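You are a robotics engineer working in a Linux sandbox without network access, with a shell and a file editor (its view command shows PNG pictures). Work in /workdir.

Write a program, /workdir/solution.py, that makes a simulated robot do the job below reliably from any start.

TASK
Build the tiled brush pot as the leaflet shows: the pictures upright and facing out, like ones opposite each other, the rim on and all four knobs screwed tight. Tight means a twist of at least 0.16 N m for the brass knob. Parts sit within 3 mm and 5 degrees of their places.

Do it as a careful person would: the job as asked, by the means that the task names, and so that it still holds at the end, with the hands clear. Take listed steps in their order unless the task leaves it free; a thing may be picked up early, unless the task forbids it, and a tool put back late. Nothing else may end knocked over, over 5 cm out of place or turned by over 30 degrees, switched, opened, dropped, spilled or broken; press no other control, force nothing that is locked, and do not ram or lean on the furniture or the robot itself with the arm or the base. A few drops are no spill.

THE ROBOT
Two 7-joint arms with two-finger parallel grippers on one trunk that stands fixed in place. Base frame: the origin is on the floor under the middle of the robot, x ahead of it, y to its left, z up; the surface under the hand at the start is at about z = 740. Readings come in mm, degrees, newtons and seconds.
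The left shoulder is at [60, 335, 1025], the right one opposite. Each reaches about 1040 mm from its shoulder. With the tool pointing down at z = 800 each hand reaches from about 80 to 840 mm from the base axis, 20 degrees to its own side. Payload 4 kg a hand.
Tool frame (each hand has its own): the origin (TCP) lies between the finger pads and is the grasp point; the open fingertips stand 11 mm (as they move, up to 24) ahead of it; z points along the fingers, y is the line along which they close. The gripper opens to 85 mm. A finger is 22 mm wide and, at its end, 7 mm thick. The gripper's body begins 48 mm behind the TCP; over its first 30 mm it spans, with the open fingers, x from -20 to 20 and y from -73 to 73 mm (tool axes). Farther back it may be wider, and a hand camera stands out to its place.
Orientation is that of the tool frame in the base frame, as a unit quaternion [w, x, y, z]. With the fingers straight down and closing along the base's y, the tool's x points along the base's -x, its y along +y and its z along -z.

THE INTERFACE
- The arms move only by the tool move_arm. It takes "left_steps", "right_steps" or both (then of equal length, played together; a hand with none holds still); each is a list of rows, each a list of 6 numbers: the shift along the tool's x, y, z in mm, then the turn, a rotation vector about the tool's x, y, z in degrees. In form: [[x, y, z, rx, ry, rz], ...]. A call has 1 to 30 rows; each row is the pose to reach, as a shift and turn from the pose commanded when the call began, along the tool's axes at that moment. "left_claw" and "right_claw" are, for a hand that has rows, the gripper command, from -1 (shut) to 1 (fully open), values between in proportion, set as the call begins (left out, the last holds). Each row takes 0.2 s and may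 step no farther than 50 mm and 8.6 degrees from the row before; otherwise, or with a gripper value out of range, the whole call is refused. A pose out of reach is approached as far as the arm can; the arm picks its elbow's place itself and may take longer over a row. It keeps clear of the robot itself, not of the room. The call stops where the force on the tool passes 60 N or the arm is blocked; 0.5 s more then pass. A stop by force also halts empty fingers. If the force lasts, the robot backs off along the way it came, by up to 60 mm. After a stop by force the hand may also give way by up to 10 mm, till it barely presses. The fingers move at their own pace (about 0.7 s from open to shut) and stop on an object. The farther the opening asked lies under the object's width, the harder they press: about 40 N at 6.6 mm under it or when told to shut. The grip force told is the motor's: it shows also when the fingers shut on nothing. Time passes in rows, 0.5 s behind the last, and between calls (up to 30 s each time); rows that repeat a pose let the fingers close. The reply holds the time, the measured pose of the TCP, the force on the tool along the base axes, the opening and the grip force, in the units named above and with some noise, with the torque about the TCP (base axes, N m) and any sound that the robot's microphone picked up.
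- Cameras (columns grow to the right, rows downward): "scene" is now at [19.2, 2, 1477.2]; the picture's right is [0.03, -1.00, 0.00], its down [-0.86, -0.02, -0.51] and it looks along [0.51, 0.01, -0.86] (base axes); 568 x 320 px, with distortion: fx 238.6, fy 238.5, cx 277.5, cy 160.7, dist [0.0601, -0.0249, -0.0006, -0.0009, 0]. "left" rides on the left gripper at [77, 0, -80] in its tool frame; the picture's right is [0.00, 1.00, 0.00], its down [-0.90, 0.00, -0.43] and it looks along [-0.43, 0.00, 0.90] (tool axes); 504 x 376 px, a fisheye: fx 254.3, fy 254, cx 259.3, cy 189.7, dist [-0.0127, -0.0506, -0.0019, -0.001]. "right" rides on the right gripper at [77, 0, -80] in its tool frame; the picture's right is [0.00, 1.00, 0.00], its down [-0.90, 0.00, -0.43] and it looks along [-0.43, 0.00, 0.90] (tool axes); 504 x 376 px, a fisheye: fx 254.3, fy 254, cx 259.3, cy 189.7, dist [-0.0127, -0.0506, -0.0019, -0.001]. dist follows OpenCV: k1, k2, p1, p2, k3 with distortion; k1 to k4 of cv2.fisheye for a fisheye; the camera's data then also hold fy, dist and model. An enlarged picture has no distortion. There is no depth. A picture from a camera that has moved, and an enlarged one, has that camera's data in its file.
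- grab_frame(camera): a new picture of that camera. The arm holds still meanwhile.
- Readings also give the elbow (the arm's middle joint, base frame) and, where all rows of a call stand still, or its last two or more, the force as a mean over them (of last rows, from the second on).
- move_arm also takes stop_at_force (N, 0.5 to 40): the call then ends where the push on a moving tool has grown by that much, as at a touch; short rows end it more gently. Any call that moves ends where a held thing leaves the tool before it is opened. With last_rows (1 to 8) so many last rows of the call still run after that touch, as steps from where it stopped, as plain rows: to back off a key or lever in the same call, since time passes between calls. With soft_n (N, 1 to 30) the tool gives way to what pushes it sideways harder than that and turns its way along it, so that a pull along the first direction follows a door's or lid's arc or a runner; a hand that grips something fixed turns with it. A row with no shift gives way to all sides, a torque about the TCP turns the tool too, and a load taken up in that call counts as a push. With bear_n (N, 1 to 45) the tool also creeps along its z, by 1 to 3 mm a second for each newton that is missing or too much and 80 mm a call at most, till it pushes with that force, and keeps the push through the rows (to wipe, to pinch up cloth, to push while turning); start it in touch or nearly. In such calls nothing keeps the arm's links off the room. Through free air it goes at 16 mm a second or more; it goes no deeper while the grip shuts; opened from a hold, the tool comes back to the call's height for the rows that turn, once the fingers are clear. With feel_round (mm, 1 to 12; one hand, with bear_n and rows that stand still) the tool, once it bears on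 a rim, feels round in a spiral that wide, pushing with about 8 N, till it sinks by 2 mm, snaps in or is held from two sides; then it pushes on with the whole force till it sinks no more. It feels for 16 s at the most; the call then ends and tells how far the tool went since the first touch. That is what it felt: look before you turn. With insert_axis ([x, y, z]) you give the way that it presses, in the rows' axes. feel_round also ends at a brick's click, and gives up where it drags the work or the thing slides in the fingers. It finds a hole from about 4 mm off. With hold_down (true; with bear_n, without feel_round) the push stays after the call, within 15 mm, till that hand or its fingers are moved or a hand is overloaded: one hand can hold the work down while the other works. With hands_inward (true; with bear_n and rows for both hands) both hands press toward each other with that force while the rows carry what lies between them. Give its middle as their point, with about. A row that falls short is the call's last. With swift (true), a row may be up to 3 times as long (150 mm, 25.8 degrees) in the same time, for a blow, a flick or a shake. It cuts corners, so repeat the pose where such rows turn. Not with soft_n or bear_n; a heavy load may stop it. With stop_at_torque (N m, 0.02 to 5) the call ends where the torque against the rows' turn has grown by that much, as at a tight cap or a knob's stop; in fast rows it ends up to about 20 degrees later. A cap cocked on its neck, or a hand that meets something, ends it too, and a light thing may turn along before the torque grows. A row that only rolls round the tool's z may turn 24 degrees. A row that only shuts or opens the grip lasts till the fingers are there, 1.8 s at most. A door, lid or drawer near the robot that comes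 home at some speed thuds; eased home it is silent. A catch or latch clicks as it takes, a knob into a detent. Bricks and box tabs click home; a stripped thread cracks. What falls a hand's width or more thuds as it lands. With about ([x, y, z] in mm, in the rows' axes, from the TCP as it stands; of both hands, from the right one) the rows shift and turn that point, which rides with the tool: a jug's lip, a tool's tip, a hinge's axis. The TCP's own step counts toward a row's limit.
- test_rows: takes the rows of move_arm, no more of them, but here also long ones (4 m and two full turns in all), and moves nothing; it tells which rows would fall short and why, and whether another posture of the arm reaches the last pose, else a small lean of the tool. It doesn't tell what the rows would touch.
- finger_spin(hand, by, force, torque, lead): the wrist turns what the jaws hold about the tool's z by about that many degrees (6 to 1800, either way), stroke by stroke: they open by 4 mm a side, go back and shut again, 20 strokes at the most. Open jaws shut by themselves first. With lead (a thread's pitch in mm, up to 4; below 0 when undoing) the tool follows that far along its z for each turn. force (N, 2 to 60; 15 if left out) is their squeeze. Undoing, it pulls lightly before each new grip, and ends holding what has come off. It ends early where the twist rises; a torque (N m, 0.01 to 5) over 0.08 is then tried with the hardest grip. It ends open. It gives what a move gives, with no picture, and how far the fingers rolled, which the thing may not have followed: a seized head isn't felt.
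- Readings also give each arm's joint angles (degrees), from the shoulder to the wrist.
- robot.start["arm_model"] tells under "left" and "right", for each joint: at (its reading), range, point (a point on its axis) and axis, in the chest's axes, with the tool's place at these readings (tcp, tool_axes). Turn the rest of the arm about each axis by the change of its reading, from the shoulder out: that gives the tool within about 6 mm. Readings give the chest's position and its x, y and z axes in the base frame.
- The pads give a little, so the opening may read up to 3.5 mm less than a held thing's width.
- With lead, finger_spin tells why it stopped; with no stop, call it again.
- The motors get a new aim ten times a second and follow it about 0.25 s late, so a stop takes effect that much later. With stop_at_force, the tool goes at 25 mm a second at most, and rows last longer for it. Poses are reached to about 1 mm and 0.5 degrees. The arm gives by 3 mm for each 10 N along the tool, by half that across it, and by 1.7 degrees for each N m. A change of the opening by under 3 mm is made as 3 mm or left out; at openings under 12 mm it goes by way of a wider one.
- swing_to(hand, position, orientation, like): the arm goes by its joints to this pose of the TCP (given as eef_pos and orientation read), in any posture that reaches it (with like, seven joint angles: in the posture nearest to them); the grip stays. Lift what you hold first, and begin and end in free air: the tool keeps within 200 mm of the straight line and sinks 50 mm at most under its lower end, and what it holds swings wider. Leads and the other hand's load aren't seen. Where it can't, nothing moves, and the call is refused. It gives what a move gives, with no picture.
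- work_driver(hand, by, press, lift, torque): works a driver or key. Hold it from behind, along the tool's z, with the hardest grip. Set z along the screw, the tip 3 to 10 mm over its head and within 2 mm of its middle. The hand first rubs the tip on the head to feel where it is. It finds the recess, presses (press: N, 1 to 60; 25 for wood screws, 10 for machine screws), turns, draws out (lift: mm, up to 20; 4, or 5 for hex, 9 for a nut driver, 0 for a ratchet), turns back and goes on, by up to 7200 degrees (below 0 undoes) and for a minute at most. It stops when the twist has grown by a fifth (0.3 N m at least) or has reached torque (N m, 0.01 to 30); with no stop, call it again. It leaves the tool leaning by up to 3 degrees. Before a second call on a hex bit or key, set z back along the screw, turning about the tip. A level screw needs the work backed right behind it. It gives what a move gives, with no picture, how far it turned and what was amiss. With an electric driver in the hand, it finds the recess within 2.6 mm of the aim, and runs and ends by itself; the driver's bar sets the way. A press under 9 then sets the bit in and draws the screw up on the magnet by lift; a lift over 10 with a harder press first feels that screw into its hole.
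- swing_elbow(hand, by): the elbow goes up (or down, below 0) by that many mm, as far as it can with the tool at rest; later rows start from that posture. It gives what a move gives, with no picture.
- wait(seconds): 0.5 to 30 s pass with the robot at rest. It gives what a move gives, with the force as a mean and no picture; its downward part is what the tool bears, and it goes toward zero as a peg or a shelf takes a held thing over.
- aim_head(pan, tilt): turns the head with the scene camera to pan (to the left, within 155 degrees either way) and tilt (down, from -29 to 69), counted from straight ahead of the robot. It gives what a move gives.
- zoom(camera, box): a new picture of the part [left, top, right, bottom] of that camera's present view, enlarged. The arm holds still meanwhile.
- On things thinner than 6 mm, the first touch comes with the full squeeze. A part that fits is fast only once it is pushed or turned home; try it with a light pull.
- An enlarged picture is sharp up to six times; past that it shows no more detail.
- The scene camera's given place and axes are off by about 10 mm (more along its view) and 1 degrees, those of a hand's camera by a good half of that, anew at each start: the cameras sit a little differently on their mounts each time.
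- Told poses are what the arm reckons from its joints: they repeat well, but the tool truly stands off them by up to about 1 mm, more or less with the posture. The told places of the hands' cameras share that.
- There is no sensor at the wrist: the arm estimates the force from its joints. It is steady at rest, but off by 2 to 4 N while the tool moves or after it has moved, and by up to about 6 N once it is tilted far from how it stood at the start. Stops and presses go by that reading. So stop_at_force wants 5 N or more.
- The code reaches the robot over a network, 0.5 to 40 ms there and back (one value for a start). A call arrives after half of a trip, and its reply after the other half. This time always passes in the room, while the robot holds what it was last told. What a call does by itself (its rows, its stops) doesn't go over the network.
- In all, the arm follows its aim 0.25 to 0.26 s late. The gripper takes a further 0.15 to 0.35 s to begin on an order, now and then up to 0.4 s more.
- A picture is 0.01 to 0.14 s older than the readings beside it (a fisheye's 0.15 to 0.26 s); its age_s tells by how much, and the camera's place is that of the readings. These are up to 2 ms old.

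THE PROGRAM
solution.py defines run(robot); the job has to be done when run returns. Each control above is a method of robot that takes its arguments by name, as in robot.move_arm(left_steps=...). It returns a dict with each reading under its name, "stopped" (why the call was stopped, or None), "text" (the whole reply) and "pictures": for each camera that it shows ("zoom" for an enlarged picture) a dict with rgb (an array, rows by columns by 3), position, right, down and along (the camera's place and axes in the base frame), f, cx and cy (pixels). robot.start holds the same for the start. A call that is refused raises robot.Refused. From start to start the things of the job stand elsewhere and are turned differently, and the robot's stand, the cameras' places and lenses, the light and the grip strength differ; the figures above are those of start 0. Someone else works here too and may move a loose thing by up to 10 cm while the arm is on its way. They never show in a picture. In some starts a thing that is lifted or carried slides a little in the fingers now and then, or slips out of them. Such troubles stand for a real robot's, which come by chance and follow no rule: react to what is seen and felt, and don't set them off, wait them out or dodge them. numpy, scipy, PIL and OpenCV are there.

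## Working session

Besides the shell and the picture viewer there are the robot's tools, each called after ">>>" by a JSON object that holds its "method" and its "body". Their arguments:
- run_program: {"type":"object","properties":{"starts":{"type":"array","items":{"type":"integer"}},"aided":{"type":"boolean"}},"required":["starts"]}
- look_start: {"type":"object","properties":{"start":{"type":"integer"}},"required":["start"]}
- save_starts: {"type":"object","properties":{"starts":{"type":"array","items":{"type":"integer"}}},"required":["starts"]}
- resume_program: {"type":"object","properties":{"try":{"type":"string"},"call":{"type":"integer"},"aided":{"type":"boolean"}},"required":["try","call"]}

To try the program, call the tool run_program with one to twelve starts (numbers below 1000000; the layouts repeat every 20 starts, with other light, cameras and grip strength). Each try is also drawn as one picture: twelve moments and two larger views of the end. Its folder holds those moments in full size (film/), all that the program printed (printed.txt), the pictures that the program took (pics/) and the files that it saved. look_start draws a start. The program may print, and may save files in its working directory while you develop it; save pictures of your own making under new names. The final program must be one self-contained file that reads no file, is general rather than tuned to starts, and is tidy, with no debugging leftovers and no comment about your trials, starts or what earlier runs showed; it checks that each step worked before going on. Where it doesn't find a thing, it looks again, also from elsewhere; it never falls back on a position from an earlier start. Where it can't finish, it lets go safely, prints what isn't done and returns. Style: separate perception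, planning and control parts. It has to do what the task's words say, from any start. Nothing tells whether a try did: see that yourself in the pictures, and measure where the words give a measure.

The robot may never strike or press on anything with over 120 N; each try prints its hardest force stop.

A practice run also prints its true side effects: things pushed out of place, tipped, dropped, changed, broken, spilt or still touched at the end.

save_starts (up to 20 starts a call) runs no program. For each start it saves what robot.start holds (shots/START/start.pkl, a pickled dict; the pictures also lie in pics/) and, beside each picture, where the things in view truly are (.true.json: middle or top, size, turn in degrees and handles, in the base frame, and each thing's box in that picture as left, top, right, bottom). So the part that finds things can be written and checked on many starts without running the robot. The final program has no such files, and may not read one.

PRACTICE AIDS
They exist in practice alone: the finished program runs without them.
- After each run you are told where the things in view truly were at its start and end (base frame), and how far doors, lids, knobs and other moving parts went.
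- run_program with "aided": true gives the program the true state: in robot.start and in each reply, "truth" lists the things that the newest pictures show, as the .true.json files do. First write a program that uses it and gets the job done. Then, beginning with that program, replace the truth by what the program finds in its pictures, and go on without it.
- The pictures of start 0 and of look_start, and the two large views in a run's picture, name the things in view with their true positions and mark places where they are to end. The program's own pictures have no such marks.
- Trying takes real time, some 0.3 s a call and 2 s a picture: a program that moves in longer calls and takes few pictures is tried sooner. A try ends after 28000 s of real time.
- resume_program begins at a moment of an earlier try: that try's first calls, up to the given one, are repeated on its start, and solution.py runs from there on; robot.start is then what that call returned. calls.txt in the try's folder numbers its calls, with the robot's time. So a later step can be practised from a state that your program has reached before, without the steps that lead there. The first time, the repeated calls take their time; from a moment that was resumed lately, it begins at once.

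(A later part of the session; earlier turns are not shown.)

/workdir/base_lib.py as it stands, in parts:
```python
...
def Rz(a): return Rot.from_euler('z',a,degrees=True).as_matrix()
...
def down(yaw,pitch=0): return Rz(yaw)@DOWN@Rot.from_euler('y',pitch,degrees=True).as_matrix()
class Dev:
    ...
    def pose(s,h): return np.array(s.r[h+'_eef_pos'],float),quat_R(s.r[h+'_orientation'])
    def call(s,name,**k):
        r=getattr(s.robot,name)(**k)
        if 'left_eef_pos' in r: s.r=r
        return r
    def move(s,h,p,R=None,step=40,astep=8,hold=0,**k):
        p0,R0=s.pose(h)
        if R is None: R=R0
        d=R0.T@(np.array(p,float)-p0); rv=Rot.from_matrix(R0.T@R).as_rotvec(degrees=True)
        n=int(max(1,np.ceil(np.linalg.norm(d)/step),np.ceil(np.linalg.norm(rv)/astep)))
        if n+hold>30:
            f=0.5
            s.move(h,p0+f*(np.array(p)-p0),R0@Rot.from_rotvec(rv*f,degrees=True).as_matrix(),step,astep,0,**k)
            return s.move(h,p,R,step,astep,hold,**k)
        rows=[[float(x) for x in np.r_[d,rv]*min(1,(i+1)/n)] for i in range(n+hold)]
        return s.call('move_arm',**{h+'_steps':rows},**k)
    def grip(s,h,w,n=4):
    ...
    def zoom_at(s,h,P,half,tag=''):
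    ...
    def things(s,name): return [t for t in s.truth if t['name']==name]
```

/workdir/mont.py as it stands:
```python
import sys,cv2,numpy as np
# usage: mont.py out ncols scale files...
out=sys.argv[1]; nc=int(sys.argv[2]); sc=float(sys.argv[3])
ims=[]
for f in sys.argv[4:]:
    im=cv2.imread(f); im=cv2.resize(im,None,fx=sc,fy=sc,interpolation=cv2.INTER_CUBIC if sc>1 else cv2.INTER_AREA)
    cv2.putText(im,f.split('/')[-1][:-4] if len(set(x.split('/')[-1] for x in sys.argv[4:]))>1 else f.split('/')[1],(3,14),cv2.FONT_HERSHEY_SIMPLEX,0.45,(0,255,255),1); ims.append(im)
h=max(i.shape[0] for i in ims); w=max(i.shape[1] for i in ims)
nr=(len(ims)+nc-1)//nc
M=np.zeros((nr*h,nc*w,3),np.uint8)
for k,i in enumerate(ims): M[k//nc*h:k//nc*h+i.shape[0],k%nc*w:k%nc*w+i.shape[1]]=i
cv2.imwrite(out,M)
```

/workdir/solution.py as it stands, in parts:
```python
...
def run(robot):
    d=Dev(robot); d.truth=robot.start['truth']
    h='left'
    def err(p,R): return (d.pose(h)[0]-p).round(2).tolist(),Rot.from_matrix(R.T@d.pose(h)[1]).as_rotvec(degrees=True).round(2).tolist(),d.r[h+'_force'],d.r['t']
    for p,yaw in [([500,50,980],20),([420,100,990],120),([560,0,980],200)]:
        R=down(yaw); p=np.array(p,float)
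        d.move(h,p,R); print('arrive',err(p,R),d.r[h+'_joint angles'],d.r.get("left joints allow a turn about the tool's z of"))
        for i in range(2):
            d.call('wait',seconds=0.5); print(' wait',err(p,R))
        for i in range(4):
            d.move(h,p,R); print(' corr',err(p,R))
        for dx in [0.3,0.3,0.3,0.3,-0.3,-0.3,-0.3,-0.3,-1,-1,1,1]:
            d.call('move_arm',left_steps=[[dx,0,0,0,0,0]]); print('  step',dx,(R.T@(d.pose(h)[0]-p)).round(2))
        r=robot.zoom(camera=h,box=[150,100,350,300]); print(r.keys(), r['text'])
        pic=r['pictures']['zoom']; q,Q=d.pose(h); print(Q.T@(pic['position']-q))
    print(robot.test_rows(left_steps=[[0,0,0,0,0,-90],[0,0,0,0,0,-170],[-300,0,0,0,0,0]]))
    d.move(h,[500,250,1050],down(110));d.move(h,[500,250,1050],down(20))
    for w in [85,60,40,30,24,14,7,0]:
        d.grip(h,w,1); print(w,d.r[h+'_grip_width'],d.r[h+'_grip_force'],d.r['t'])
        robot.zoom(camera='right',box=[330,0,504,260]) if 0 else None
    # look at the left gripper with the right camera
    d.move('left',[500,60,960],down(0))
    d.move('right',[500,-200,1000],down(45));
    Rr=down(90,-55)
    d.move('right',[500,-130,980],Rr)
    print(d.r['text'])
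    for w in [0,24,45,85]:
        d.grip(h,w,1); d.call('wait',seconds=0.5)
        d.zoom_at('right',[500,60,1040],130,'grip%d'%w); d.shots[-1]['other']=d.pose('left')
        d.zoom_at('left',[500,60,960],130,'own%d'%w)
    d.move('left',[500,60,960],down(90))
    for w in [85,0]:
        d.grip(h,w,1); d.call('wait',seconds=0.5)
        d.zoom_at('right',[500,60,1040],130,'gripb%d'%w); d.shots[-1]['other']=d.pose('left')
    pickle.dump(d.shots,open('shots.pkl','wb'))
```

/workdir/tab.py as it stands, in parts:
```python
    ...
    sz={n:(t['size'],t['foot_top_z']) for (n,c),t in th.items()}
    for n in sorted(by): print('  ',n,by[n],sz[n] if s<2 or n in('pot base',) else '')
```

View /workdir/v/a.png

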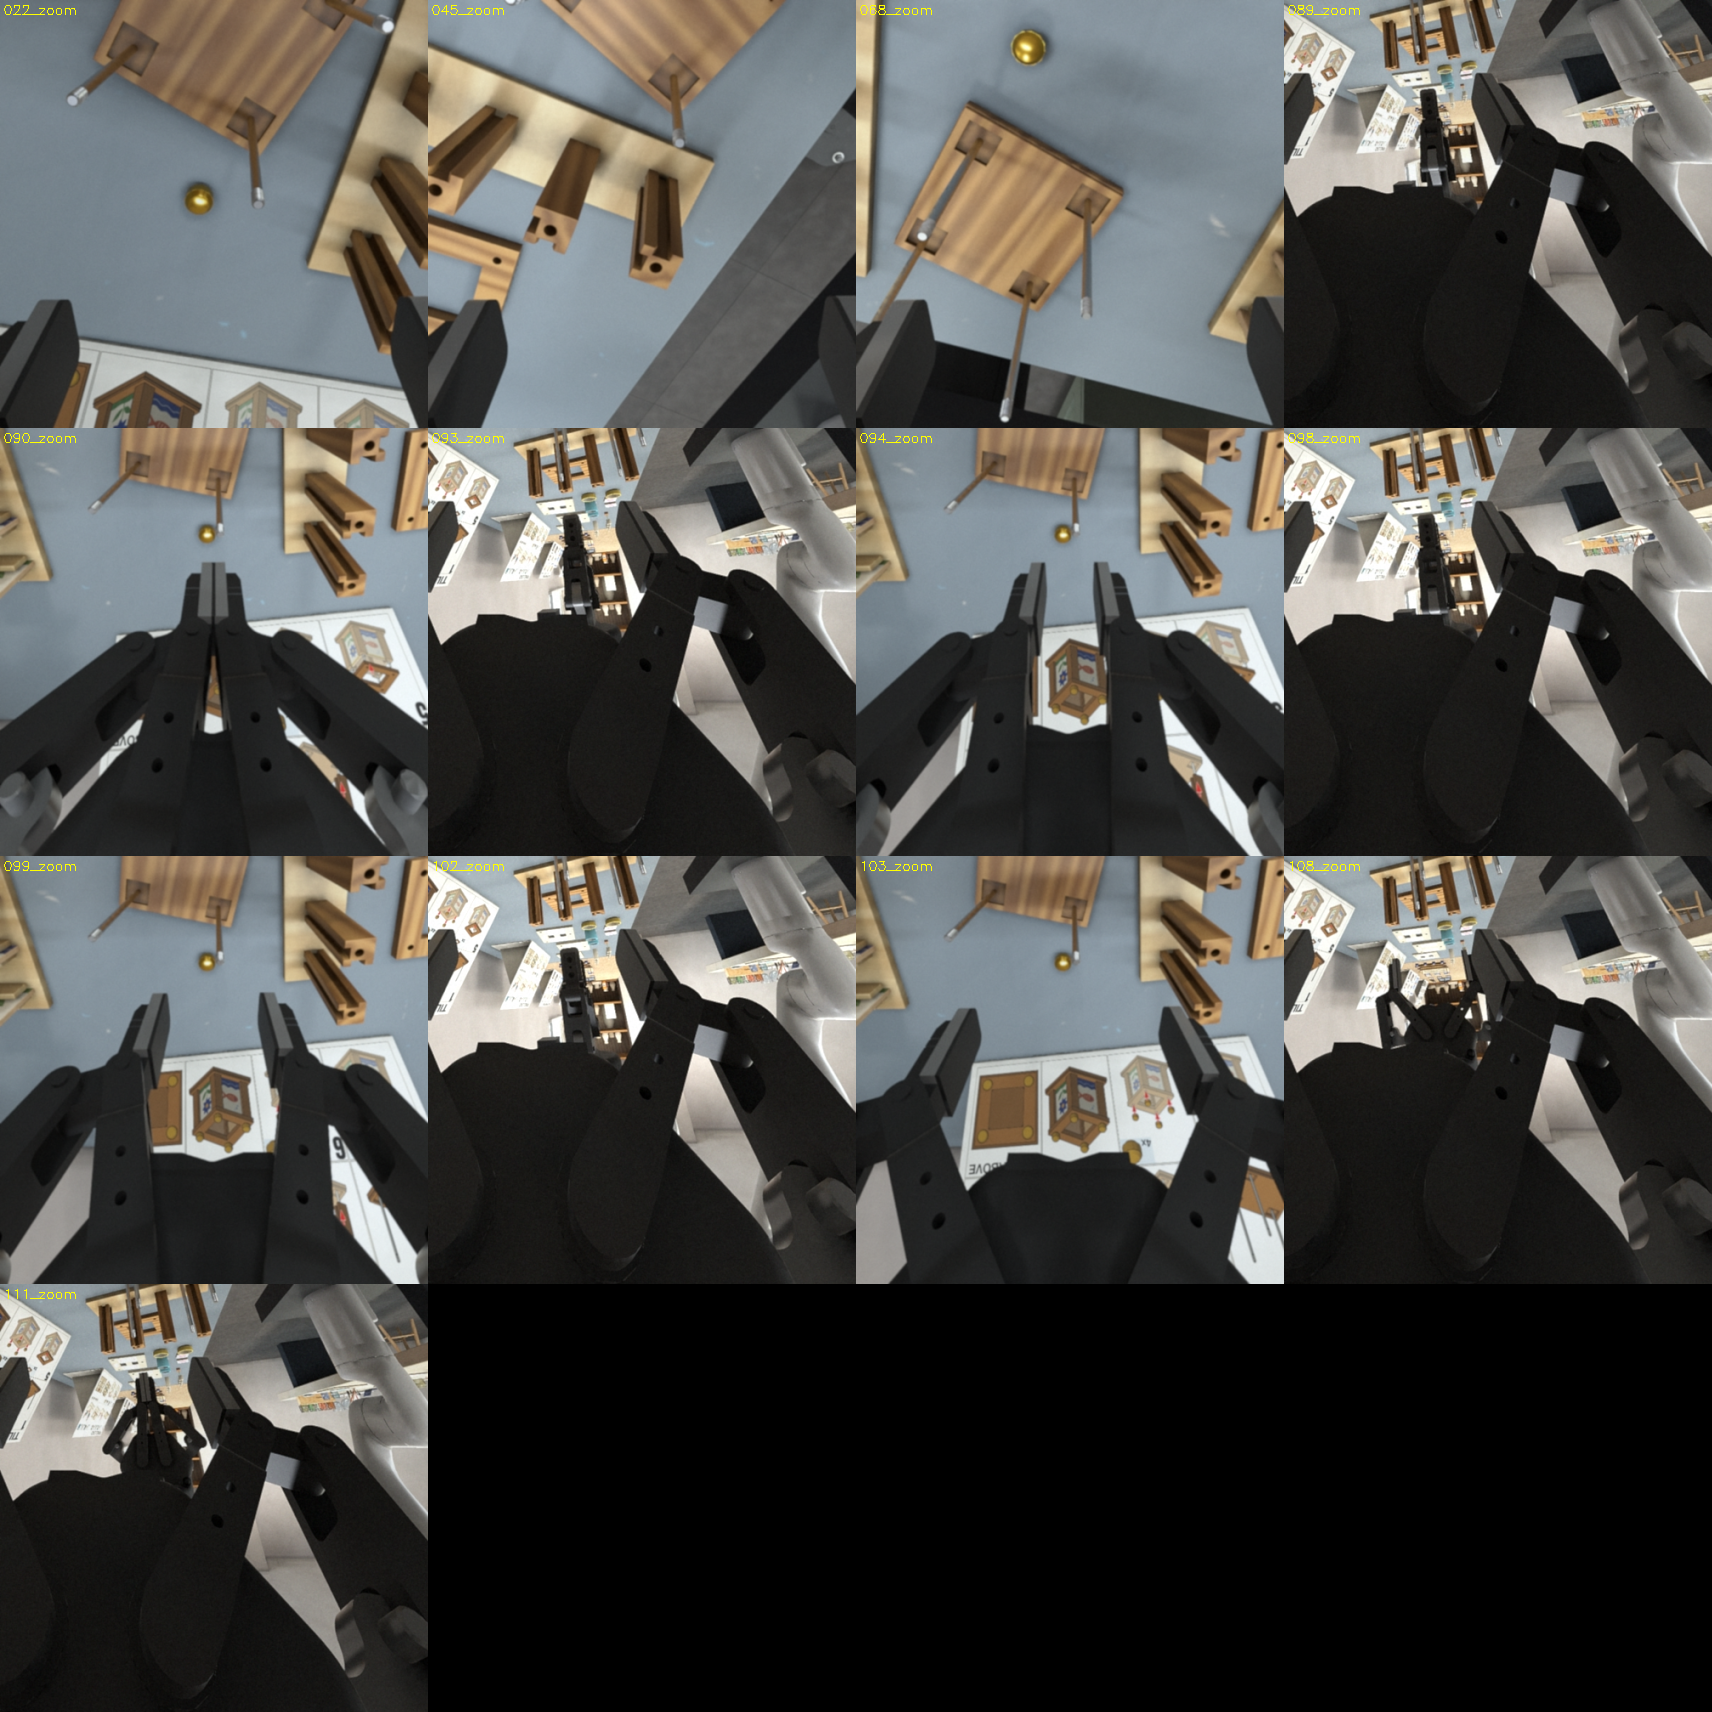

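```bash
cd /workdir; cat > main.py <<'E'
SH={'left':np.array([60,335.]),'right':np.array([60,-335.])}
class Arm:
    def __init__(s,d,h):
        s.d=d; s.h=h; s.p,s.R=d.pose(h); s.yaw=0.
    def pick_yaw(s,p,opts):
        az=np.degrees(np.arctan2(*(np.array(p[:2])-SH[s.h])[::-1])); sg=1 if s.h=='left' else -1
        c=[az+sg*((sg*(o-az)+15)%360-15) for o in opts]
        return min(c,key=lambda y:abs(sg*(y-az)-100))
    def go(s,p,yaw=None,step=40,hold=1,**k):
        p=np.array(p,float); yaw=s.yaw if yaw is None else yaw
        n=int(max(1,np.ceil(np.linalg.norm(p-s.p)/step),np.ceil(abs(yaw-s.yaw)/8)))
        P=[(s.p+(p-s.p)*min(1,(i+1)/n),s.yaw+(yaw-s.yaw)*min(1,(i+1)/n)) for i in range(n+hold)]
        while P:
            ch,P=P[:30],P[30:]
            rows=[[float(x) for x in np.r_[s.R.T@(q-s.p),Rot.from_matrix(s.R.T@down(y)).as_rotvec(degrees=True)]] for q,y in ch]
            if len(ch)>20 and abs(ch[-1][1]-s.yaw)>170: P=ch[20:]+P; ch=ch[:20]; rows=rows[:20]
            r=s.d.call('move_arm',**{s.h+'_steps':rows},**k)
            s.p,s.yaw=ch[-1]; s.R=down(s.yaw)
            extra=[l for l in r['text'].split('\n') if not l.startswith(('t:','left_','right_','chest','head','left joints','right joints','truth'))]
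            if r['stopped'] or extra or 'bear_n' in k:
                print('   !',r['stopped'],extra); s.sync(); break
        return r
    def sync(s):
        s.p,s.R=s.d.pose(s.h)
        y=np.degrees(np.arctan2(-s.R[1,0],-s.R[0,0])); s.yaw+=(y-s.yaw+180)%360-180
    def rep(s,tag):
        p,R=s.d.pose(s.h); print(tag,'t',s.d.r['t'],'p',p,'err',(p-s.p).round(1),Rot.from_matrix(s.R.T@R).as_rotvec(degrees=True).round(1),'F',s.d.r[s.h+'_force'],'w',s.d.r[s.h+'_grip_width'],s.d.r[s.h+'_grip_force'])
    def grip(s,w): s.d.grip(s.h,w,1)
    def look(s,z=80,half=60):
        p,R=s.d.pose(s.h); s.d.zoom_at(s.h,p+R@[0,0,z],half,'')
def run(robot):
    d=Dev(robot); d.truth=robot.start['truth']
    L,Rr=Arm(d,'left'),Arm(d,'right')
    def tr(name): 
        r=robot.grab_frame(camera='scene'); return [t for t in r['truth'] if t['name']==name]
    Rr.go([450,-400,1050])
    posts=d.things('grooved post'); tiles=d.things('tall fish tile')+d.things('tall flower tile'); rim=d.things('square rim')[0]; knobs=d.things('brass knob')
    for k,p in enumerate(posts):
        b=tr('pot base')[0]; print(b['centre'],b['yaw'])
        psi=b['yaw']+90*k; tgt=np.array(b['centre'])+Rz(psi)@[-45,-45,0]
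        y0=L.pick_yaw(p['centre'],[posts[1]['yaw']]); c=p['centre']
        L.go([c[0],c[1],1000],y0,left_claw=0.1); L.go([c[0],c[1],848]); L.rep('at post'); L.grip(0); L.rep('gripped')
        L.go([c[0],c[1],1010],step=20); L.look()
        y1=L.pick_yaw(tgt,[y0+psi-p['yaw']])
        L.go([tgt[0],tgt[1],1010],y1); L.rep('hover'); L.look()
        L.go([tgt[0],tgt[1],979],step=10); L.rep('low'); 
        r=L.go([tgt[0],tgt[1],955],step=3,stop_at_force=6); L.rep('in')
        if r['stopped']:
            r=L.go(L.p,hold=3,bear_n=8,feel_round=4); L.rep('felt')
        r=L.go([L.p[0],L.p[1],840],step=10,stop_at_force=10); L.rep('seat'); L.look(20)
        L.grip(40); L.go([L.p[0],L.p[1],1000]); L.look()
    L.go([400,350,1050],0)
    for k,p in enumerate(tiles):
        b=tr('pot base')[0]; print(b['centre'],b['yaw'])
        psi=b['yaw']+[0,180,90,270][k]; tgt=np.array(b['centre'])+Rz(psi)@[0,-45,0]
        y0=Rr.pick_yaw(p['centre'],[p['yaw'],p['yaw']+180]); c=p['centre']
        Rr.go([c[0],c[1],1000],y0,right_claw=-0.3); Rr.go([c[0],c[1],846]); Rr.rep('at tile'); Rr.grip(0); Rr.rep('gripped')
        Rr.go([c[0],c[1],990],step=20); Rr.look()
        y1=Rr.pick_yaw(tgt,[y0+psi-p['yaw']])
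        Rr.go([tgt[0],tgt[1],990],y1); Rr.rep('hover'); 
        Rr.go([tgt[0],tgt[1],955],step=10); Rr.rep('low'); Rr.look()
        r=Rr.go([tgt[0],tgt[1],930],step=3,stop_at_force=6); Rr.rep('in')
        if r['stopped']:
            r=Rr.go(Rr.p,hold=3,bear_n=8,feel_round=4); Rr.rep('felt')
        r=Rr.go([Rr.p[0],Rr.p[1],840],step=10,stop_at_force=10); Rr.rep('seat')
        Rr.grip(25); Rr.go([Rr.p[0],Rr.p[1],1000]); Rr.look()
    Rr.go([450,-400,1050],0)
    b=tr('pot base')[0]; print(b['centre'],b['yaw'])
    y0=L.pick_yaw(rim['centre'],[rim['yaw']+90*k for k in range(4)]); c=np.array(rim['centre'])+Rz(y0)@[0,47.5,0]
    L.go([c[0],c[1],950],y0,left_claw=0.1); L.go([c[0],c[1],765]); L.rep('at rim'); L.look(0); L.grip(0); L.rep('gripped')
    L.go([c[0],c[1],950],step=20); L.look(10,120)
    y1=L.pick_yaw(b['centre'],[b['yaw']+90*k for k in range(4)]); tgt=np.array(b['centre'])+Rz(y1)@[0,47.5,0]
    L.go([tgt[0],tgt[1],950],y1); L.look(10,120); L.go([tgt[0],tgt[1],908],step=10); L.look(10,120)
    r=L.go([tgt[0],tgt[1],875],step=3,stop_at_force=6); L.rep('in')
    if L.p[2]>890:
        r=L.go(L.p,hold=3,bear_n=8,feel_round=4); L.rep('felt')
    L.grip(40); L.go([L.p[0],L.p[1],1000]); L.look(); L.go([400,350,1050],0)
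    for k,p in enumerate(knobs):
        b=tr('pot base')[0]; print(b['centre'],b['yaw'])
        tgt=np.array(b['centre'])+Rz(b['yaw']+90*k)@[-45,-45,0]
        c=p['centre']; y0=-180 if k==0 else -45
        if k==0: y0=-170+90
        if k==0: continue
        Rr.go([c[0],c[1],950],y0,right_claw=0); Rr.go([c[0],c[1],765]); Rr.rep('at knob'); Rr.grip(0); Rr.rep('gripped'); 
        Rr.go([c[0],c[1],950],step=20); Rr.look(15,40)
        Rr.go([tgt[0],tgt[1],950],-60); Rr.go([tgt[0],tgt[1],912],step=10); Rr.look(15,40)
        r=Rr.go([tgt[0],tgt[1],890],step=3,stop_at_force=5); Rr.rep('on rod'); Rr.look(15,40)
        for i in range(4):
            r=d.call('finger_spin',hand='right',by=1800,lead=1,torque=0.2); Rr.sync(); Rr.rep('spun'); Rr.look(15,40)
            print('   !',r['stopped'],[l for l in r['text'].split('\n') if not l.startswith(('t:','left_','right_','chest','head','left joints','right joints','truth'))],r['right_moment'])
            print([t for t in r['truth'] if t['name'] in('brass knob','pot base') and t['centre'][2]>800])
            if r['stopped']: break
        Rr.grip(40); Rr.go([Rr.p[0],Rr.p[1],1000])
    pickle.dump(d.shots,open('shots.pkl','wb'))
E
cat base_lib.py main.py > solution.py
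```

```text
(no output)
```

>>> {"method": "run_program", "body": {"starts": [0], "aided": true}}

```text
start 0: the program ran to its end; ended at 540 s after 196 calls; force stops 0; side effects: none; picture: runs/006_start0/film.png
truly, at the start (base frame, mm): pot base middle [454.0, 30.0, 809.0], turned 167.0 degrees; grooved post middle [389.0, 162.0, 804.0], turned -84.0 degrees; tall fish tile middle [431.0, -215.0, 802.0], turned -90.0 degrees; grooved post middle [451.0, 168.0, 804.0], turned 6.0 degrees; tall flower tile middle [493.0, -215.0, 802.0], turned -90.0 degrees; grooved post middle [512.0, 175.0, 804.0], turned -84.0 degrees; tall fish tile middle [555.0, -215.0, 802.0], turned -90.0 degrees; grooved post middle [574.0, 181.0, 804.0], turned -174.0 degrees; tall flower tile middle [617.0, -215.0, 802.0], turned -90.0 degrees; square rim middle [511.0, 336.0, 746.0], turned -172.0 degrees; brass knob middle [580.0, 49.0, 749.0], turned -54.0 degrees; brass knob middle [334.0, -307.0, 749.0], turned -30.0 degrees; brass knob middle [493.0, -431.0, 749.0], turned -72.0 degrees; brass knob middle [482.0, -301.0, 749.0], turned 106.0 degrees; tile rack middle [524.0, -215.0, 759.0], turned -90.0 degrees; peg stand middle [482.0, 172.0, 757.0], turned -84.0 degrees
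truly, at the end (base frame, mm): pot base middle [451.0, 31.0, 809.0], turned 167.0 degrees; grooved post middle [506.0, 65.0, 804.0], turned 168.0 degrees; tall fish tile middle [461.0, 75.0, 807.0], turned 167.0 degrees; grooved post middle [417.0, 85.0, 804.0], turned -103.0 degrees; tall flower tile middle [407.0, 42.0, 807.0], turned -103.0 degrees; grooved post middle [397.0, -2.0, 804.0], turned -13.0 degrees; tall fish tile middle [440.0, -12.0, 807.0], turned -14.0 degrees; grooved post middle [484.0, -23.0, 804.0], turned 76.0 degrees; tall flower tile middle [495.0, 20.0, 807.0], turned 76.0 degrees; square rim middle [451.0, 32.0, 863.0], turned 167.0 degrees; brass knob middle [580.0, 49.0, 749.0], turned -54.0 degrees; brass knob middle [501.0, 106.0, 750.0], turned -94.0 degrees; brass knob middle [397.0, -3.0, 878.0], turned -91.0 degrees; brass knob middle [635.0, -420.0, 750.0], turned -52.0 degrees; tile rack middle [524.0, -215.0, 759.0], turned -90.0 degrees; peg stand middle [481.0, 173.0, 757.0], turned -84.0 degrees
879.0]}, {'name': 'brass knob', 'centre': [398.0, -2.0, 882.0], 'size': [22.0, 22.0, 19.0], 'yaw': -14.0, 'tilt': 0, 'foot_top_z': [872.0, 891.0]}]
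spun t 449.8 p [398.5  -1.9 894.3] err [0. 0. 0.] [0. 0. 0.] F [-0.2, -1.4, 0.1] w 31.1 0.1
   ! None ['fingers rolled: 720.0', 'strokes: 5'] [-0.2, 0.04, 0.2]
[{'name': 'pot base', 'centre': [451.0, 31.0, 809.0], 'size': [130.0, 130.0, 139.0], 'yaw': 167.0, 'tilt': 0, 'foot_top_z': [740.0, 879.0]}, {'name': 'brass knob', 'centre': [397.0, -2.0, 880.0], 'size': [22.0, 22.0, 19.0], 'yaw': -13.0, 'tilt': 0, 'foot_top_z': [870.0, 889.0]}]
spun t 502.7 p [396.6  -2.5 893.5] err [0. 0. 0.] [0. 0. 0.] F [0.1, -2.0, -0.1] w 31.1 0.0
   ! the twist at the wrist rose to the torque asked for ['fingers rolled: 428.0', 'strokes: 5', 'stopped: the twist at the wrist rose to the torque asked for'] [0.05, 0.39, 0.09]
[{'name': 'pot base', 'centre': [451.0, 31.0, 809.0], 'size': [130.0, 130.0, 139.0], 'yaw': 167.0, 'tilt': 0, 'foot_top_z': [740.0, 879.0]}, {'name': 'brass knob', 'centre': [397.0, -3.0, 878.0], 'size': [22.0, 22.0, 19.0], 'yaw': -91.0, 'tilt': 0, 'foot_top_z': [869.0, 888.0]}]
[451.0, 31.0, 809.0] 167.0
at knob t 513.3 p [ 482.2 -300.8  764.9] err [ 0.2  0.2 -0.1] [ 0.1 -0.  -0.3] F [-0.9, -1.5, -0.3] w 43.3 0.1
gripped t 515.0 p [ 482.3 -300.7  764.9] err [ 0.3  0.3 -0.1] [ 0.1 -0.1 -0.3] F [-1.0, -1.5, -0.5] w 20.7 39.7
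   ! None ['right hand out of reach, approached as far as the arm can: row 2 (row 2: joint 6, 7 at its end (1 is at the shoulder); short by 9.0 mm and 1.0 degrees)']
   ! None ['right hand out of reach, approached as far as the arm can: row 1 (row 1: joint 6, 7 at its end (1 is at the shoulder); short by 7.0 mm and 0.0 degrees)']
   ! None ['right hand out of reach, approached as far as the arm can: row 3 (row 3: joint 6, 7 at its end (1 is at the shoulder); short by 5.0 mm and 0.0 degrees)']
on rod t 520.8 p [ 480.9 -223.4  946.2] err [0. 0. 0.] [0. 0. 0.] F [0.8, -1.8, -0.6] w 20.7 39.3
spun t 537.6 p [ 480.9 -222.8  943.9] err [0. 0. 0.] [0. 0. 0.] F [-0.7, -2.6, 0.0] w 0.0 31.8
   ! the grip shut on nothing ['heard: thud', 'fingers rolled: 0.0', 'strokes: 0', 'stopped: the grip shut on nothing'] [0.22, 0.06, 0.25]
[{'name': 'pot base', 'centre': [451.0, 31.0, 809.0], 'size': [130.0, 130.0, 139.0], 'yaw': 167.0, 'tilt': 0, 'foot_top_z': [740.0, 879.0]}, {'name': 'brass knob', 'centre': [397.0, -3.0, 878.0], 'size': [22.0, 22.0, 19.0], 'yaw': -91.0, 'tilt': 0, 'foot_top_z': [869.0, 888.0]}]
```

```bash
cd /workdir; cat runs/006_start0/printed.txt | cut -c1-260 | head -90
```

```text
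[454.0, 30.0, 809.0] 167.0
at post t 4.6 p [388.6 162.1 847.6] err [-0.4  0.1 -0.4] [-0.2  0.2 -0.1] F [-1.9, 1.6, -0.8] w 47.4 0.0
gripped t 5.9 p [388.5 162.1 847.7] err [-0.5  0.1 -0.3] [-0.   0.3 -0.1] F [-1.7, 1.5, 0.5] w 24.1 39.6
hover t 16.2 p [ 507.5   63.5 1009.6] err [-0.5 -0.2 -0.4] [-0.1 -0.1  0.1] F [-2.0, 1.6, -1.0] w 24.1 39.8
low t 17.8 p [507.8  63.5 978.9] err [-0.2 -0.2 -0.1] [-0.1 -0.1  0.1] F [-1.1, 0.3, -0.2] w 24.1 39.5
   ! stopped in row 4 (left hand): the force on the tool changed by as much as was asked; the commanded pose now lies on the row's line, as far along as the tool got ["stopped in row 4 (left hand): the force on the tool changed by as much as was asked; the com
in t 19.1 p [507.8  63.5 974.8] err [0. 0. 0.] [0. 0. 0.] F [-1.0, -0.2, 0.4] w 24.1 40.1
   ! None ['the left tool went since the first touch: [0.0, -0.5, -0.1]']
felt t 36.4 p [507.9  63.  974.7] err [0. 0. 0.] [0. 0. 0.] F [-2.1, -0.6, 5.3] w 24.1 39.9
   ! stopped in row 2 (left hand): the force on the tool changed by as much as was asked; the commanded pose now lies on the row's line, as far along as the tool got ["stopped in row 2 (left hand): the force on the tool changed by as much as was asked; the com
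seat t 37.5 p [508.8  63.7 974.3] err [0. 0. 0.] [0. 0. 0.] F [-1.8, -0.5, -1.5] w 24.1 39.9
[453.0, 31.0, 809.0] 167.0
at post t 48.8 p [450.2 169.6 849.1] err [-0.8  1.6  1.1] [-0.6 -0.1  0. ] F [0.1, 1.3, -0.8] w 46.6 0.0
gripped t 50.6 p [450.2 169.7 849.1] err [-0.8  1.7  1.1] [-0.6 -0.1  0. ] F [-0.1, 1.1, -0.6] w 24.1 40.4
hover t 60.7 p [ 418.6   85.4 1010. ] err [-0.7  0.4  0. ] [-0.1  0.7  0.2] F [-1.0, 2.1, -0.3] w 24.1 39.9
low t 62.3 p [418.9  85.5 978.7] err [-0.4  0.5 -0.3] [-0.1  0.7  0.2] F [-1.4, 0.2, -1.6] w 24.1 39.4
in t 64.6 p [419.1  85.4 955. ] err [-0.2  0.4  0. ] [-0.1  0.5  0.2] F [-0.6, -1.0, 0.6] w 24.1 39.4
   ! stopped in row 13 (left hand): the force on the tool changed by as much as was asked; the commanded pose now lies on the row's line, as far along as the tool got ["stopped in row 13 (left hand): the force on the tool changed by as much as was asked; the c
seat t 69.8 p [419.4  86.4 849. ] err [0. 0. 0.] [0. 0. 0.] F [-1.5, 1.2, 0.4] w 24.1 40.5
[453.0, 32.0, 809.0] 166.0
at post t 81.7 p [512.6 175.5 847. ] err [ 0.6  0.5 -1. ] [ 0.5  0.  -0.1] F [-2.3, 0.6, -0.6] w 47.4 0.1
gripped t 83.0 p [512.4 175.6 847.4] err [ 0.4  0.6 -0.6] [ 0.5  0.  -0.1] F [-2.5, -0.3, 0.0] w 24.1 40.6
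hover t 88.0 p [3.9910e+02 3.0000e-01 1.0109e+03] err [0.6 1.1 0.9] [0.2 0.5 0.1] F [-0.2, 1.7, -1.0] w 24.1 39.8
low t 89.5 p [ 3.988e+02 -5.000e-01  9.792e+02] err [0.3 0.3 0.2] [0.  0.2 0.1] F [-1.7, 0.0, 0.1] w 24.1 39.7
in t 91.9 p [ 3.991e+02 -1.000e-01  9.552e+02] err [0.6 0.7 0.2] [-0.1  0.3  0.1] F [1.4, 0.3, -0.4] w 24.1 40.4
   ! stopped in row 13 (left hand): the force on the tool changed by as much as was asked; the commanded pose now lies on the row's line, as far along as the tool got ["stopped in row 13 (left hand): the force on the tool changed by as much as was asked; the c
seat t 97.1 p [ 3.982e+02 -8.000e-01  8.475e+02] err [0. 0. 0.] [0. 0. 0.] F [-0.5, 0.3, 0.9] w 24.1 39.6
[453.0, 32.0, 809.0] 166.0
at post t 103.8 p [574.6 180.3 848.4] err [ 0.6 -0.7  0.4] [-0.2 -0.   0.2] F [-0.8, 1.4, 0.1] w 46.6 0.1
gripped t 105.1 p [574.6 180.4 848.6] err [ 0.6 -0.6  0.6] [-0.2 -0.   0.2] F [-0.9, 1.6, 0.3] w 24.1 39.4
hover t 115.3 p [ 486.1  -23.4 1009.5] err [ 0.3 -0.9 -0.5] [ 0.   0.2 -0. ] F [-1.4, 1.5, -0.4] w 24.1 40.0
low t 116.8 p [486.4 -23.  978.6] err [ 0.6 -0.5 -0.4] [0.  0.2 0.1] F [-1.1, 0.4, 0.3] w 24.1 39.7
in t 119.1 p [486.  -23.4 954.7] err [ 0.2 -0.9 -0.3] [0.  0.2 0.1] F [-1.0, -0.2, 0.1] w 24.1 40.0
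   ! stopped in row 13 (left hand): the force on the tool changed by as much as was asked; the commanded pose now lies on the row's line, as far along as the tool got ["stopped in row 13 (left hand): the force on the tool changed by as much as was asked; the c
seat t 124.4 p [486.4 -23.2 848.2] err [0. 0. 0.] [0. 0. 0.] F [-0.3, 1.0, 0.2] w 24.1 39.7
[453.0, 32.0, 809.0] 166.0
at tile t 140.2 p [ 430.2 -214.7  845.8] err [-0.8  0.3 -0.2] [ 0.1 -0.1  0. ] F [-0.2, -2.7, -1.4] w 29.6 0.0
gripped t 141.6 p [ 430.3 -214.7  845.9] err [-0.7  0.3 -0.1] [-0.1 -0.1  0. ] F [0.2, -2.8, -1.2] w 6.7 39.7
hover t 147.2 p [463.3  76.3 989.6] err [-0.6  0.6 -0.4] [ 0.   0.  -0.2] F [1.3, -1.6, -1.7] w 6.7 39.5
low t 148.7 p [463.2  75.9 954.6] err [-0.7  0.2 -0.4] [ 0.   0.  -0.3] F [-0.8, -1.7, -1.3] w 6.7 39.5
in t 151.3 p [463.5  76.  929.4] err [-0.4  0.3 -0.6] [0.  0.  0.3] F [0.8, -1.6, -1.9] w 6.7 39.5
   ! stopped in row 10 (right hand): the force on the tool changed by as much as was asked; the commanded pose now lies on the row's line, as far along as the tool got ["stopped in row 10 (right hand): the force on the tool changed by as much as was asked; the
seat t 155.5 p [463.3  75.5 851.1] err [0. 0. 0.] [0. 0. 0.] F [-0.2, -0.7, -0.5] w 6.7 40.1
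[453.0, 32.0, 809.0] 166.0
at tile t 163.2 p [ 554.7 -214.8  845.6] err [-0.3  0.2 -0.4] [0.2 0.  0. ] F [1.7, -1.9, 1.1] w 30.0 0.0
gripped t 164.3 p [ 555.1 -214.6  845.4] err [ 0.1  0.4 -0.6] [0.2 0.  0. ] F [1.3, -3.0, 0.3] w 6.7 39.3
hover t 169.3 p [442.4 -11.2 989.3] err [ 0.3  0.5 -0.7] [-0.2  0.1  0. ] F [0.0, -2.0, -0.4] w 6.7 39.7
low t 170.8 p [442.4 -12.1 954.4] err [ 0.3 -0.4 -0.6] [-0.2  0.1  0.1] F [-0.2, -2.1, -0.5] w 6.7 40.0
in t 173.4 p [442.2 -11.7 929.6] err [ 0.1 -0.  -0.4] [-0.2  0.1  0.1] F [-1.7, -1.1, -1.0] w 6.7 40.0
   ! stopped in row 9 (right hand): the force on the tool changed by as much as was asked; the commanded pose now lies on the row's line, as far along as the tool got ["stopped in row 9 (right hand): the force on the tool changed by as much as was asked; the c
seat t 177.6 p [442.  -11.3 850.6] err [0. 0. 0.] [0. 0. 0.] F [-0.7, -2.1, 1.2] w 6.7 39.6
[453.0, 32.0, 809.0] 166.0
at tile t 184.4 p [ 493.5 -214.4  845.9] err [ 0.5  0.6 -0.1] [ 0.  -0.5 -0.2] F [0.6, -0.6, -1.1] w 30.0 0.1
gripped t 185.8 p [ 493.7 -215.5  846.9] err [ 0.7 -0.5  0.9] [ 0.2 -0.5 -0.2] F [0.3, -1.6, 0.3] w 6.7 39.2
hover t 190.4 p [409.1  43.6 989.4] err [-0.2  0.7 -0.6] [-0.1 -0.1 -0.1] F [-0.1, -2.9, -1.6] w 6.7 39.8
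low t 191.9 p [408.6  43.  954.4] err [-0.7  0.1 -0.6] [-0.1 -0.1 -0.1] F [-0.3, -1.9, 0.1] w 6.7 39.8
in t 194.4 p [409.5  42.9 929.5] err [ 0.2  0.  -0.5] [-0.1 -0.1 -0.1] F [-0.4, -2.6, -0.5] w 6.7 39.4
   ! stopped in row 9 (right hand): the force on the tool changed by as much as was asked; the commanded pose now lies on the row's line, as far along as the tool got ["stopped in row 9 (right hand): the force on the tool changed by as much as was asked; the c
seat t 198.6 p [409.6  43.2 851.9] err [0. 0. 0.] [0. 0. 0.] F [-1.8, -1.9, 1.4] w 6.7 40.3
[453.0, 32.0, 809.0] 166.0
at tile t 205.4 p [ 616.8 -215.   844.9] err [-0.2  0.  -1.1] [0.1 0.2 0.1] F [0.1, -1.9, 0.0] w 30.0 0.0
gripped t 206.7 p [ 617.1 -216.1  845.3] err [ 0.1 -1.1 -0.7] [0.1 0.2 0.1] F [1.2, -0.2, 0.1] w 6.7 40.1
hover t 215.3 p [496.2  20.8 990.1] err [-0.5 -0.3  0.1] [-0.1 -0.2 -0. ] F [0.8, -0.9, -1.0] w 6.7 39.6
low t 216.8 p [496.3  20.  954.8] err [-0.4 -1.1 -0.2] [-0.1 -0.1 -0. ] F [1.4, -1.2, -1.0] w 6.7 39.5
   ! stopped in row 5 (right hand): the force on the tool changed by as much as was asked; the commanded pose now lies on the row's line, as far along as the tool got ["stopped in row 5 (right hand): the force on the tool changed by as much as was asked; the c
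in t 218.3 p [496.6  20.5 950.4] err [0. 0. 0.] [0. 0. 0.] F [0.3, -1.6, 0.4] w 6.7 39.9
   ! None ['the right tool went since the first touch: [0.9, 0.0, -80.2]']
felt t 233.2 p [497.7  20.8 870.1] err [0. 0. 0.] [0. 0. 0.] F [-1.8, -3.0, 0.5] w 6.7 39.5
   ! stopped in row 5 (right hand): the force on the tool changed by as much as was asked; the commanded pose now lies on the row's line, as far along as the tool got ["stopped in row 5 (right hand): the force on the tool changed by as much as was asked; the c
seat t 235.1 p [497.6  21.1 850.2] err [0. 0. 0.] [0. 0. 0.] F [-1.5, -1.4, 0.7] w 6.7 39.7
[453.0, 32.0, 809.0] 166.0
at rim t 251.4 p [463.1 329.8 764.7] err [-0.9  0.4 -0.3] [-0.2 -0.1  0.3] F [1.0, 0.5, 0.4] w 47.4 0.0
gripped t 253.3 p [462.9 329.9 764.9] err [-1.1  0.5 -0.1] [-0.2 -0.1  0.3] F [1.0, -0.2, 1.0] w 24.8 39.7
   ! stopped in row 11 (left hand): the force on the tool changed by as much as was asked; the commanded pose now lies on the row's line, as far along as the tool got ["stopped in row 11 (left hand): the force on the tool changed by as much as was asked; the c
in t 263.0 p [406.1  43.1 881.9] err [0. 0. 0.] [0. 0. 0.] F [-0.9, 1.3, 0.3] w 24.8 39.8
[453.0, 32.0, 809.0] 166.0
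[453.0, 32.0, 809.0] 166.0
at knob t 271.8 p [ 334.3 -304.5  765.2] err [0.3 2.5 0.2] [-0.3  0.1  0.3] F [1.7, -2.5, 0.4] w 43.3 0.1
gripped t 273.1 p [ 334.1 -304.6  765.1] err [0.1 2.4 0.1] [-0.3  0.1  0.3] F [1.8, -2.7, 0.6] w 20.7 39.5
   ! stopped in row 6 (right hand): the force on the tool changed by as much as was asked; the commanded pose now lies on the row's line, as far along as the tool got ["stopped in row 6 (right hand): the force on the tool changed by as much as was asked; the c
on rod t 282.2 p [422.   88.  904.2] err [0. 0. 0.] [0. 0. 0.] F [-1.0, -1.2, 0.8] w 20.7 40.2
spun t 305.9 p [422.   87.1 903. ] err [0. 0. 0.] [0. 0. 0.] F [-0.2, -1.9, 0.0] w 0.0 30.1
   ! the grip shut on nothing ['heard: thud', 'fingers rolled: 260.0', 'strokes: 2', 'stopped: the grip shut on nothing'] [0.06, 0.11, 0.04]
[{'name': 'pot base', 'centre': [453.0, 32.0, 809.0], 'size': [130.0, 130.0, 139.0], 'yaw': 166.0, 'tilt': 0, 'foot_top_z': [740.0, 879.0]}]
[453.0, 32.0, 809.0] 166.0
at knob t 313.9 p [ 492.3 -431.1  764.1] err [-0.7 -0.1 -0.9] [0. 0. 0.] F [0.2, -2.0, -0.2] w 42.9 0.1
gripped t 315.2 p [ 492.2 -431.2  764.3] err [-0.8 -0.2 -0.7] [0. 0. 0.] F [0.1, -2.0, -0.1] w 20.4 39.8
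   ! stopped in row 7 (right hand): the force on the tool changed by as much as was asked; the commanded pose now lies on the row's line, as far along as the tool got ["stopped in row 7 (right hand): the force on the tool changed by as much as was asked; the c
on rod t 324.6 p [397.8  -1.3 899.1] err [0. 0. 0.] [0. 0. 0.] F [-0.3, -3.0, 0.7] w 20.4 39.6
spun t 390.3 p [398.1  -2.  896.1] err [0. 0. 0.] [0. 0. 0.] F [-0.2, -1.7, 0.0] w 31.1 0.0
```

```bash
cd /workdir; ls runs/006_start0/pics/*zoom.png | wc -l; grep -c . runs/006_start0/calls.txt; grep -n -i -E "spin" runs/006_start0/calls.txt; ls runs/006_start0/pics/*zoom.png | xargs -n1 basename | tr '\n' ' '; python3 mont.py v/a.png 5 0.68 $(ls runs/006_start0/pics/*zoom.png | sed -n '2p;6p;7p;8p;14p;16p;18p;19p;27p;28p;29p;30p;31p;32p;33p;34p;35p;36p;39p;40p')
```

```text
47
196
158:158 305.9 s finger_spin
173:173 390.3 s finger_spin
175:175 449.8 s finger_spin
177:177 502.7 s finger_spin
193:193 537.6 s finger_spin
008_zoom.png 012_zoom.png 018_zoom.png 021_zoom.png 030_zoom.png 034_zoom.png 039_zoom.png 042_zoom.png 051_zoom.png 053_zoom.png 059_zoom.png 062_zoom.png 069_zoom.png 073_zoom.png 078_zoom.png 082_zoom.png 092_zoom.png 095_zoom.png 101_zoom.png 108_zoom.png 111_zoom.png 117_zoom.png 123_zoom.png 127_zoom.png 133_zoom.png 139_zoom.png 144_zoom.png 151_zoom.png 158_zoom.png 161_zoom.png 163_zoom.png 166_zoom.png 170_zoom.png 178_zoom.png 181_zoom.png 183_zoom.png 186_zoom.png 194_zoom.png 197_zoom.png 199_zoom.png 202_zoom.png 205_zoom.png 208_zoom.png 217_zoom.png 220_zoom.png 222_zoom.png 225_zoom.png 
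```

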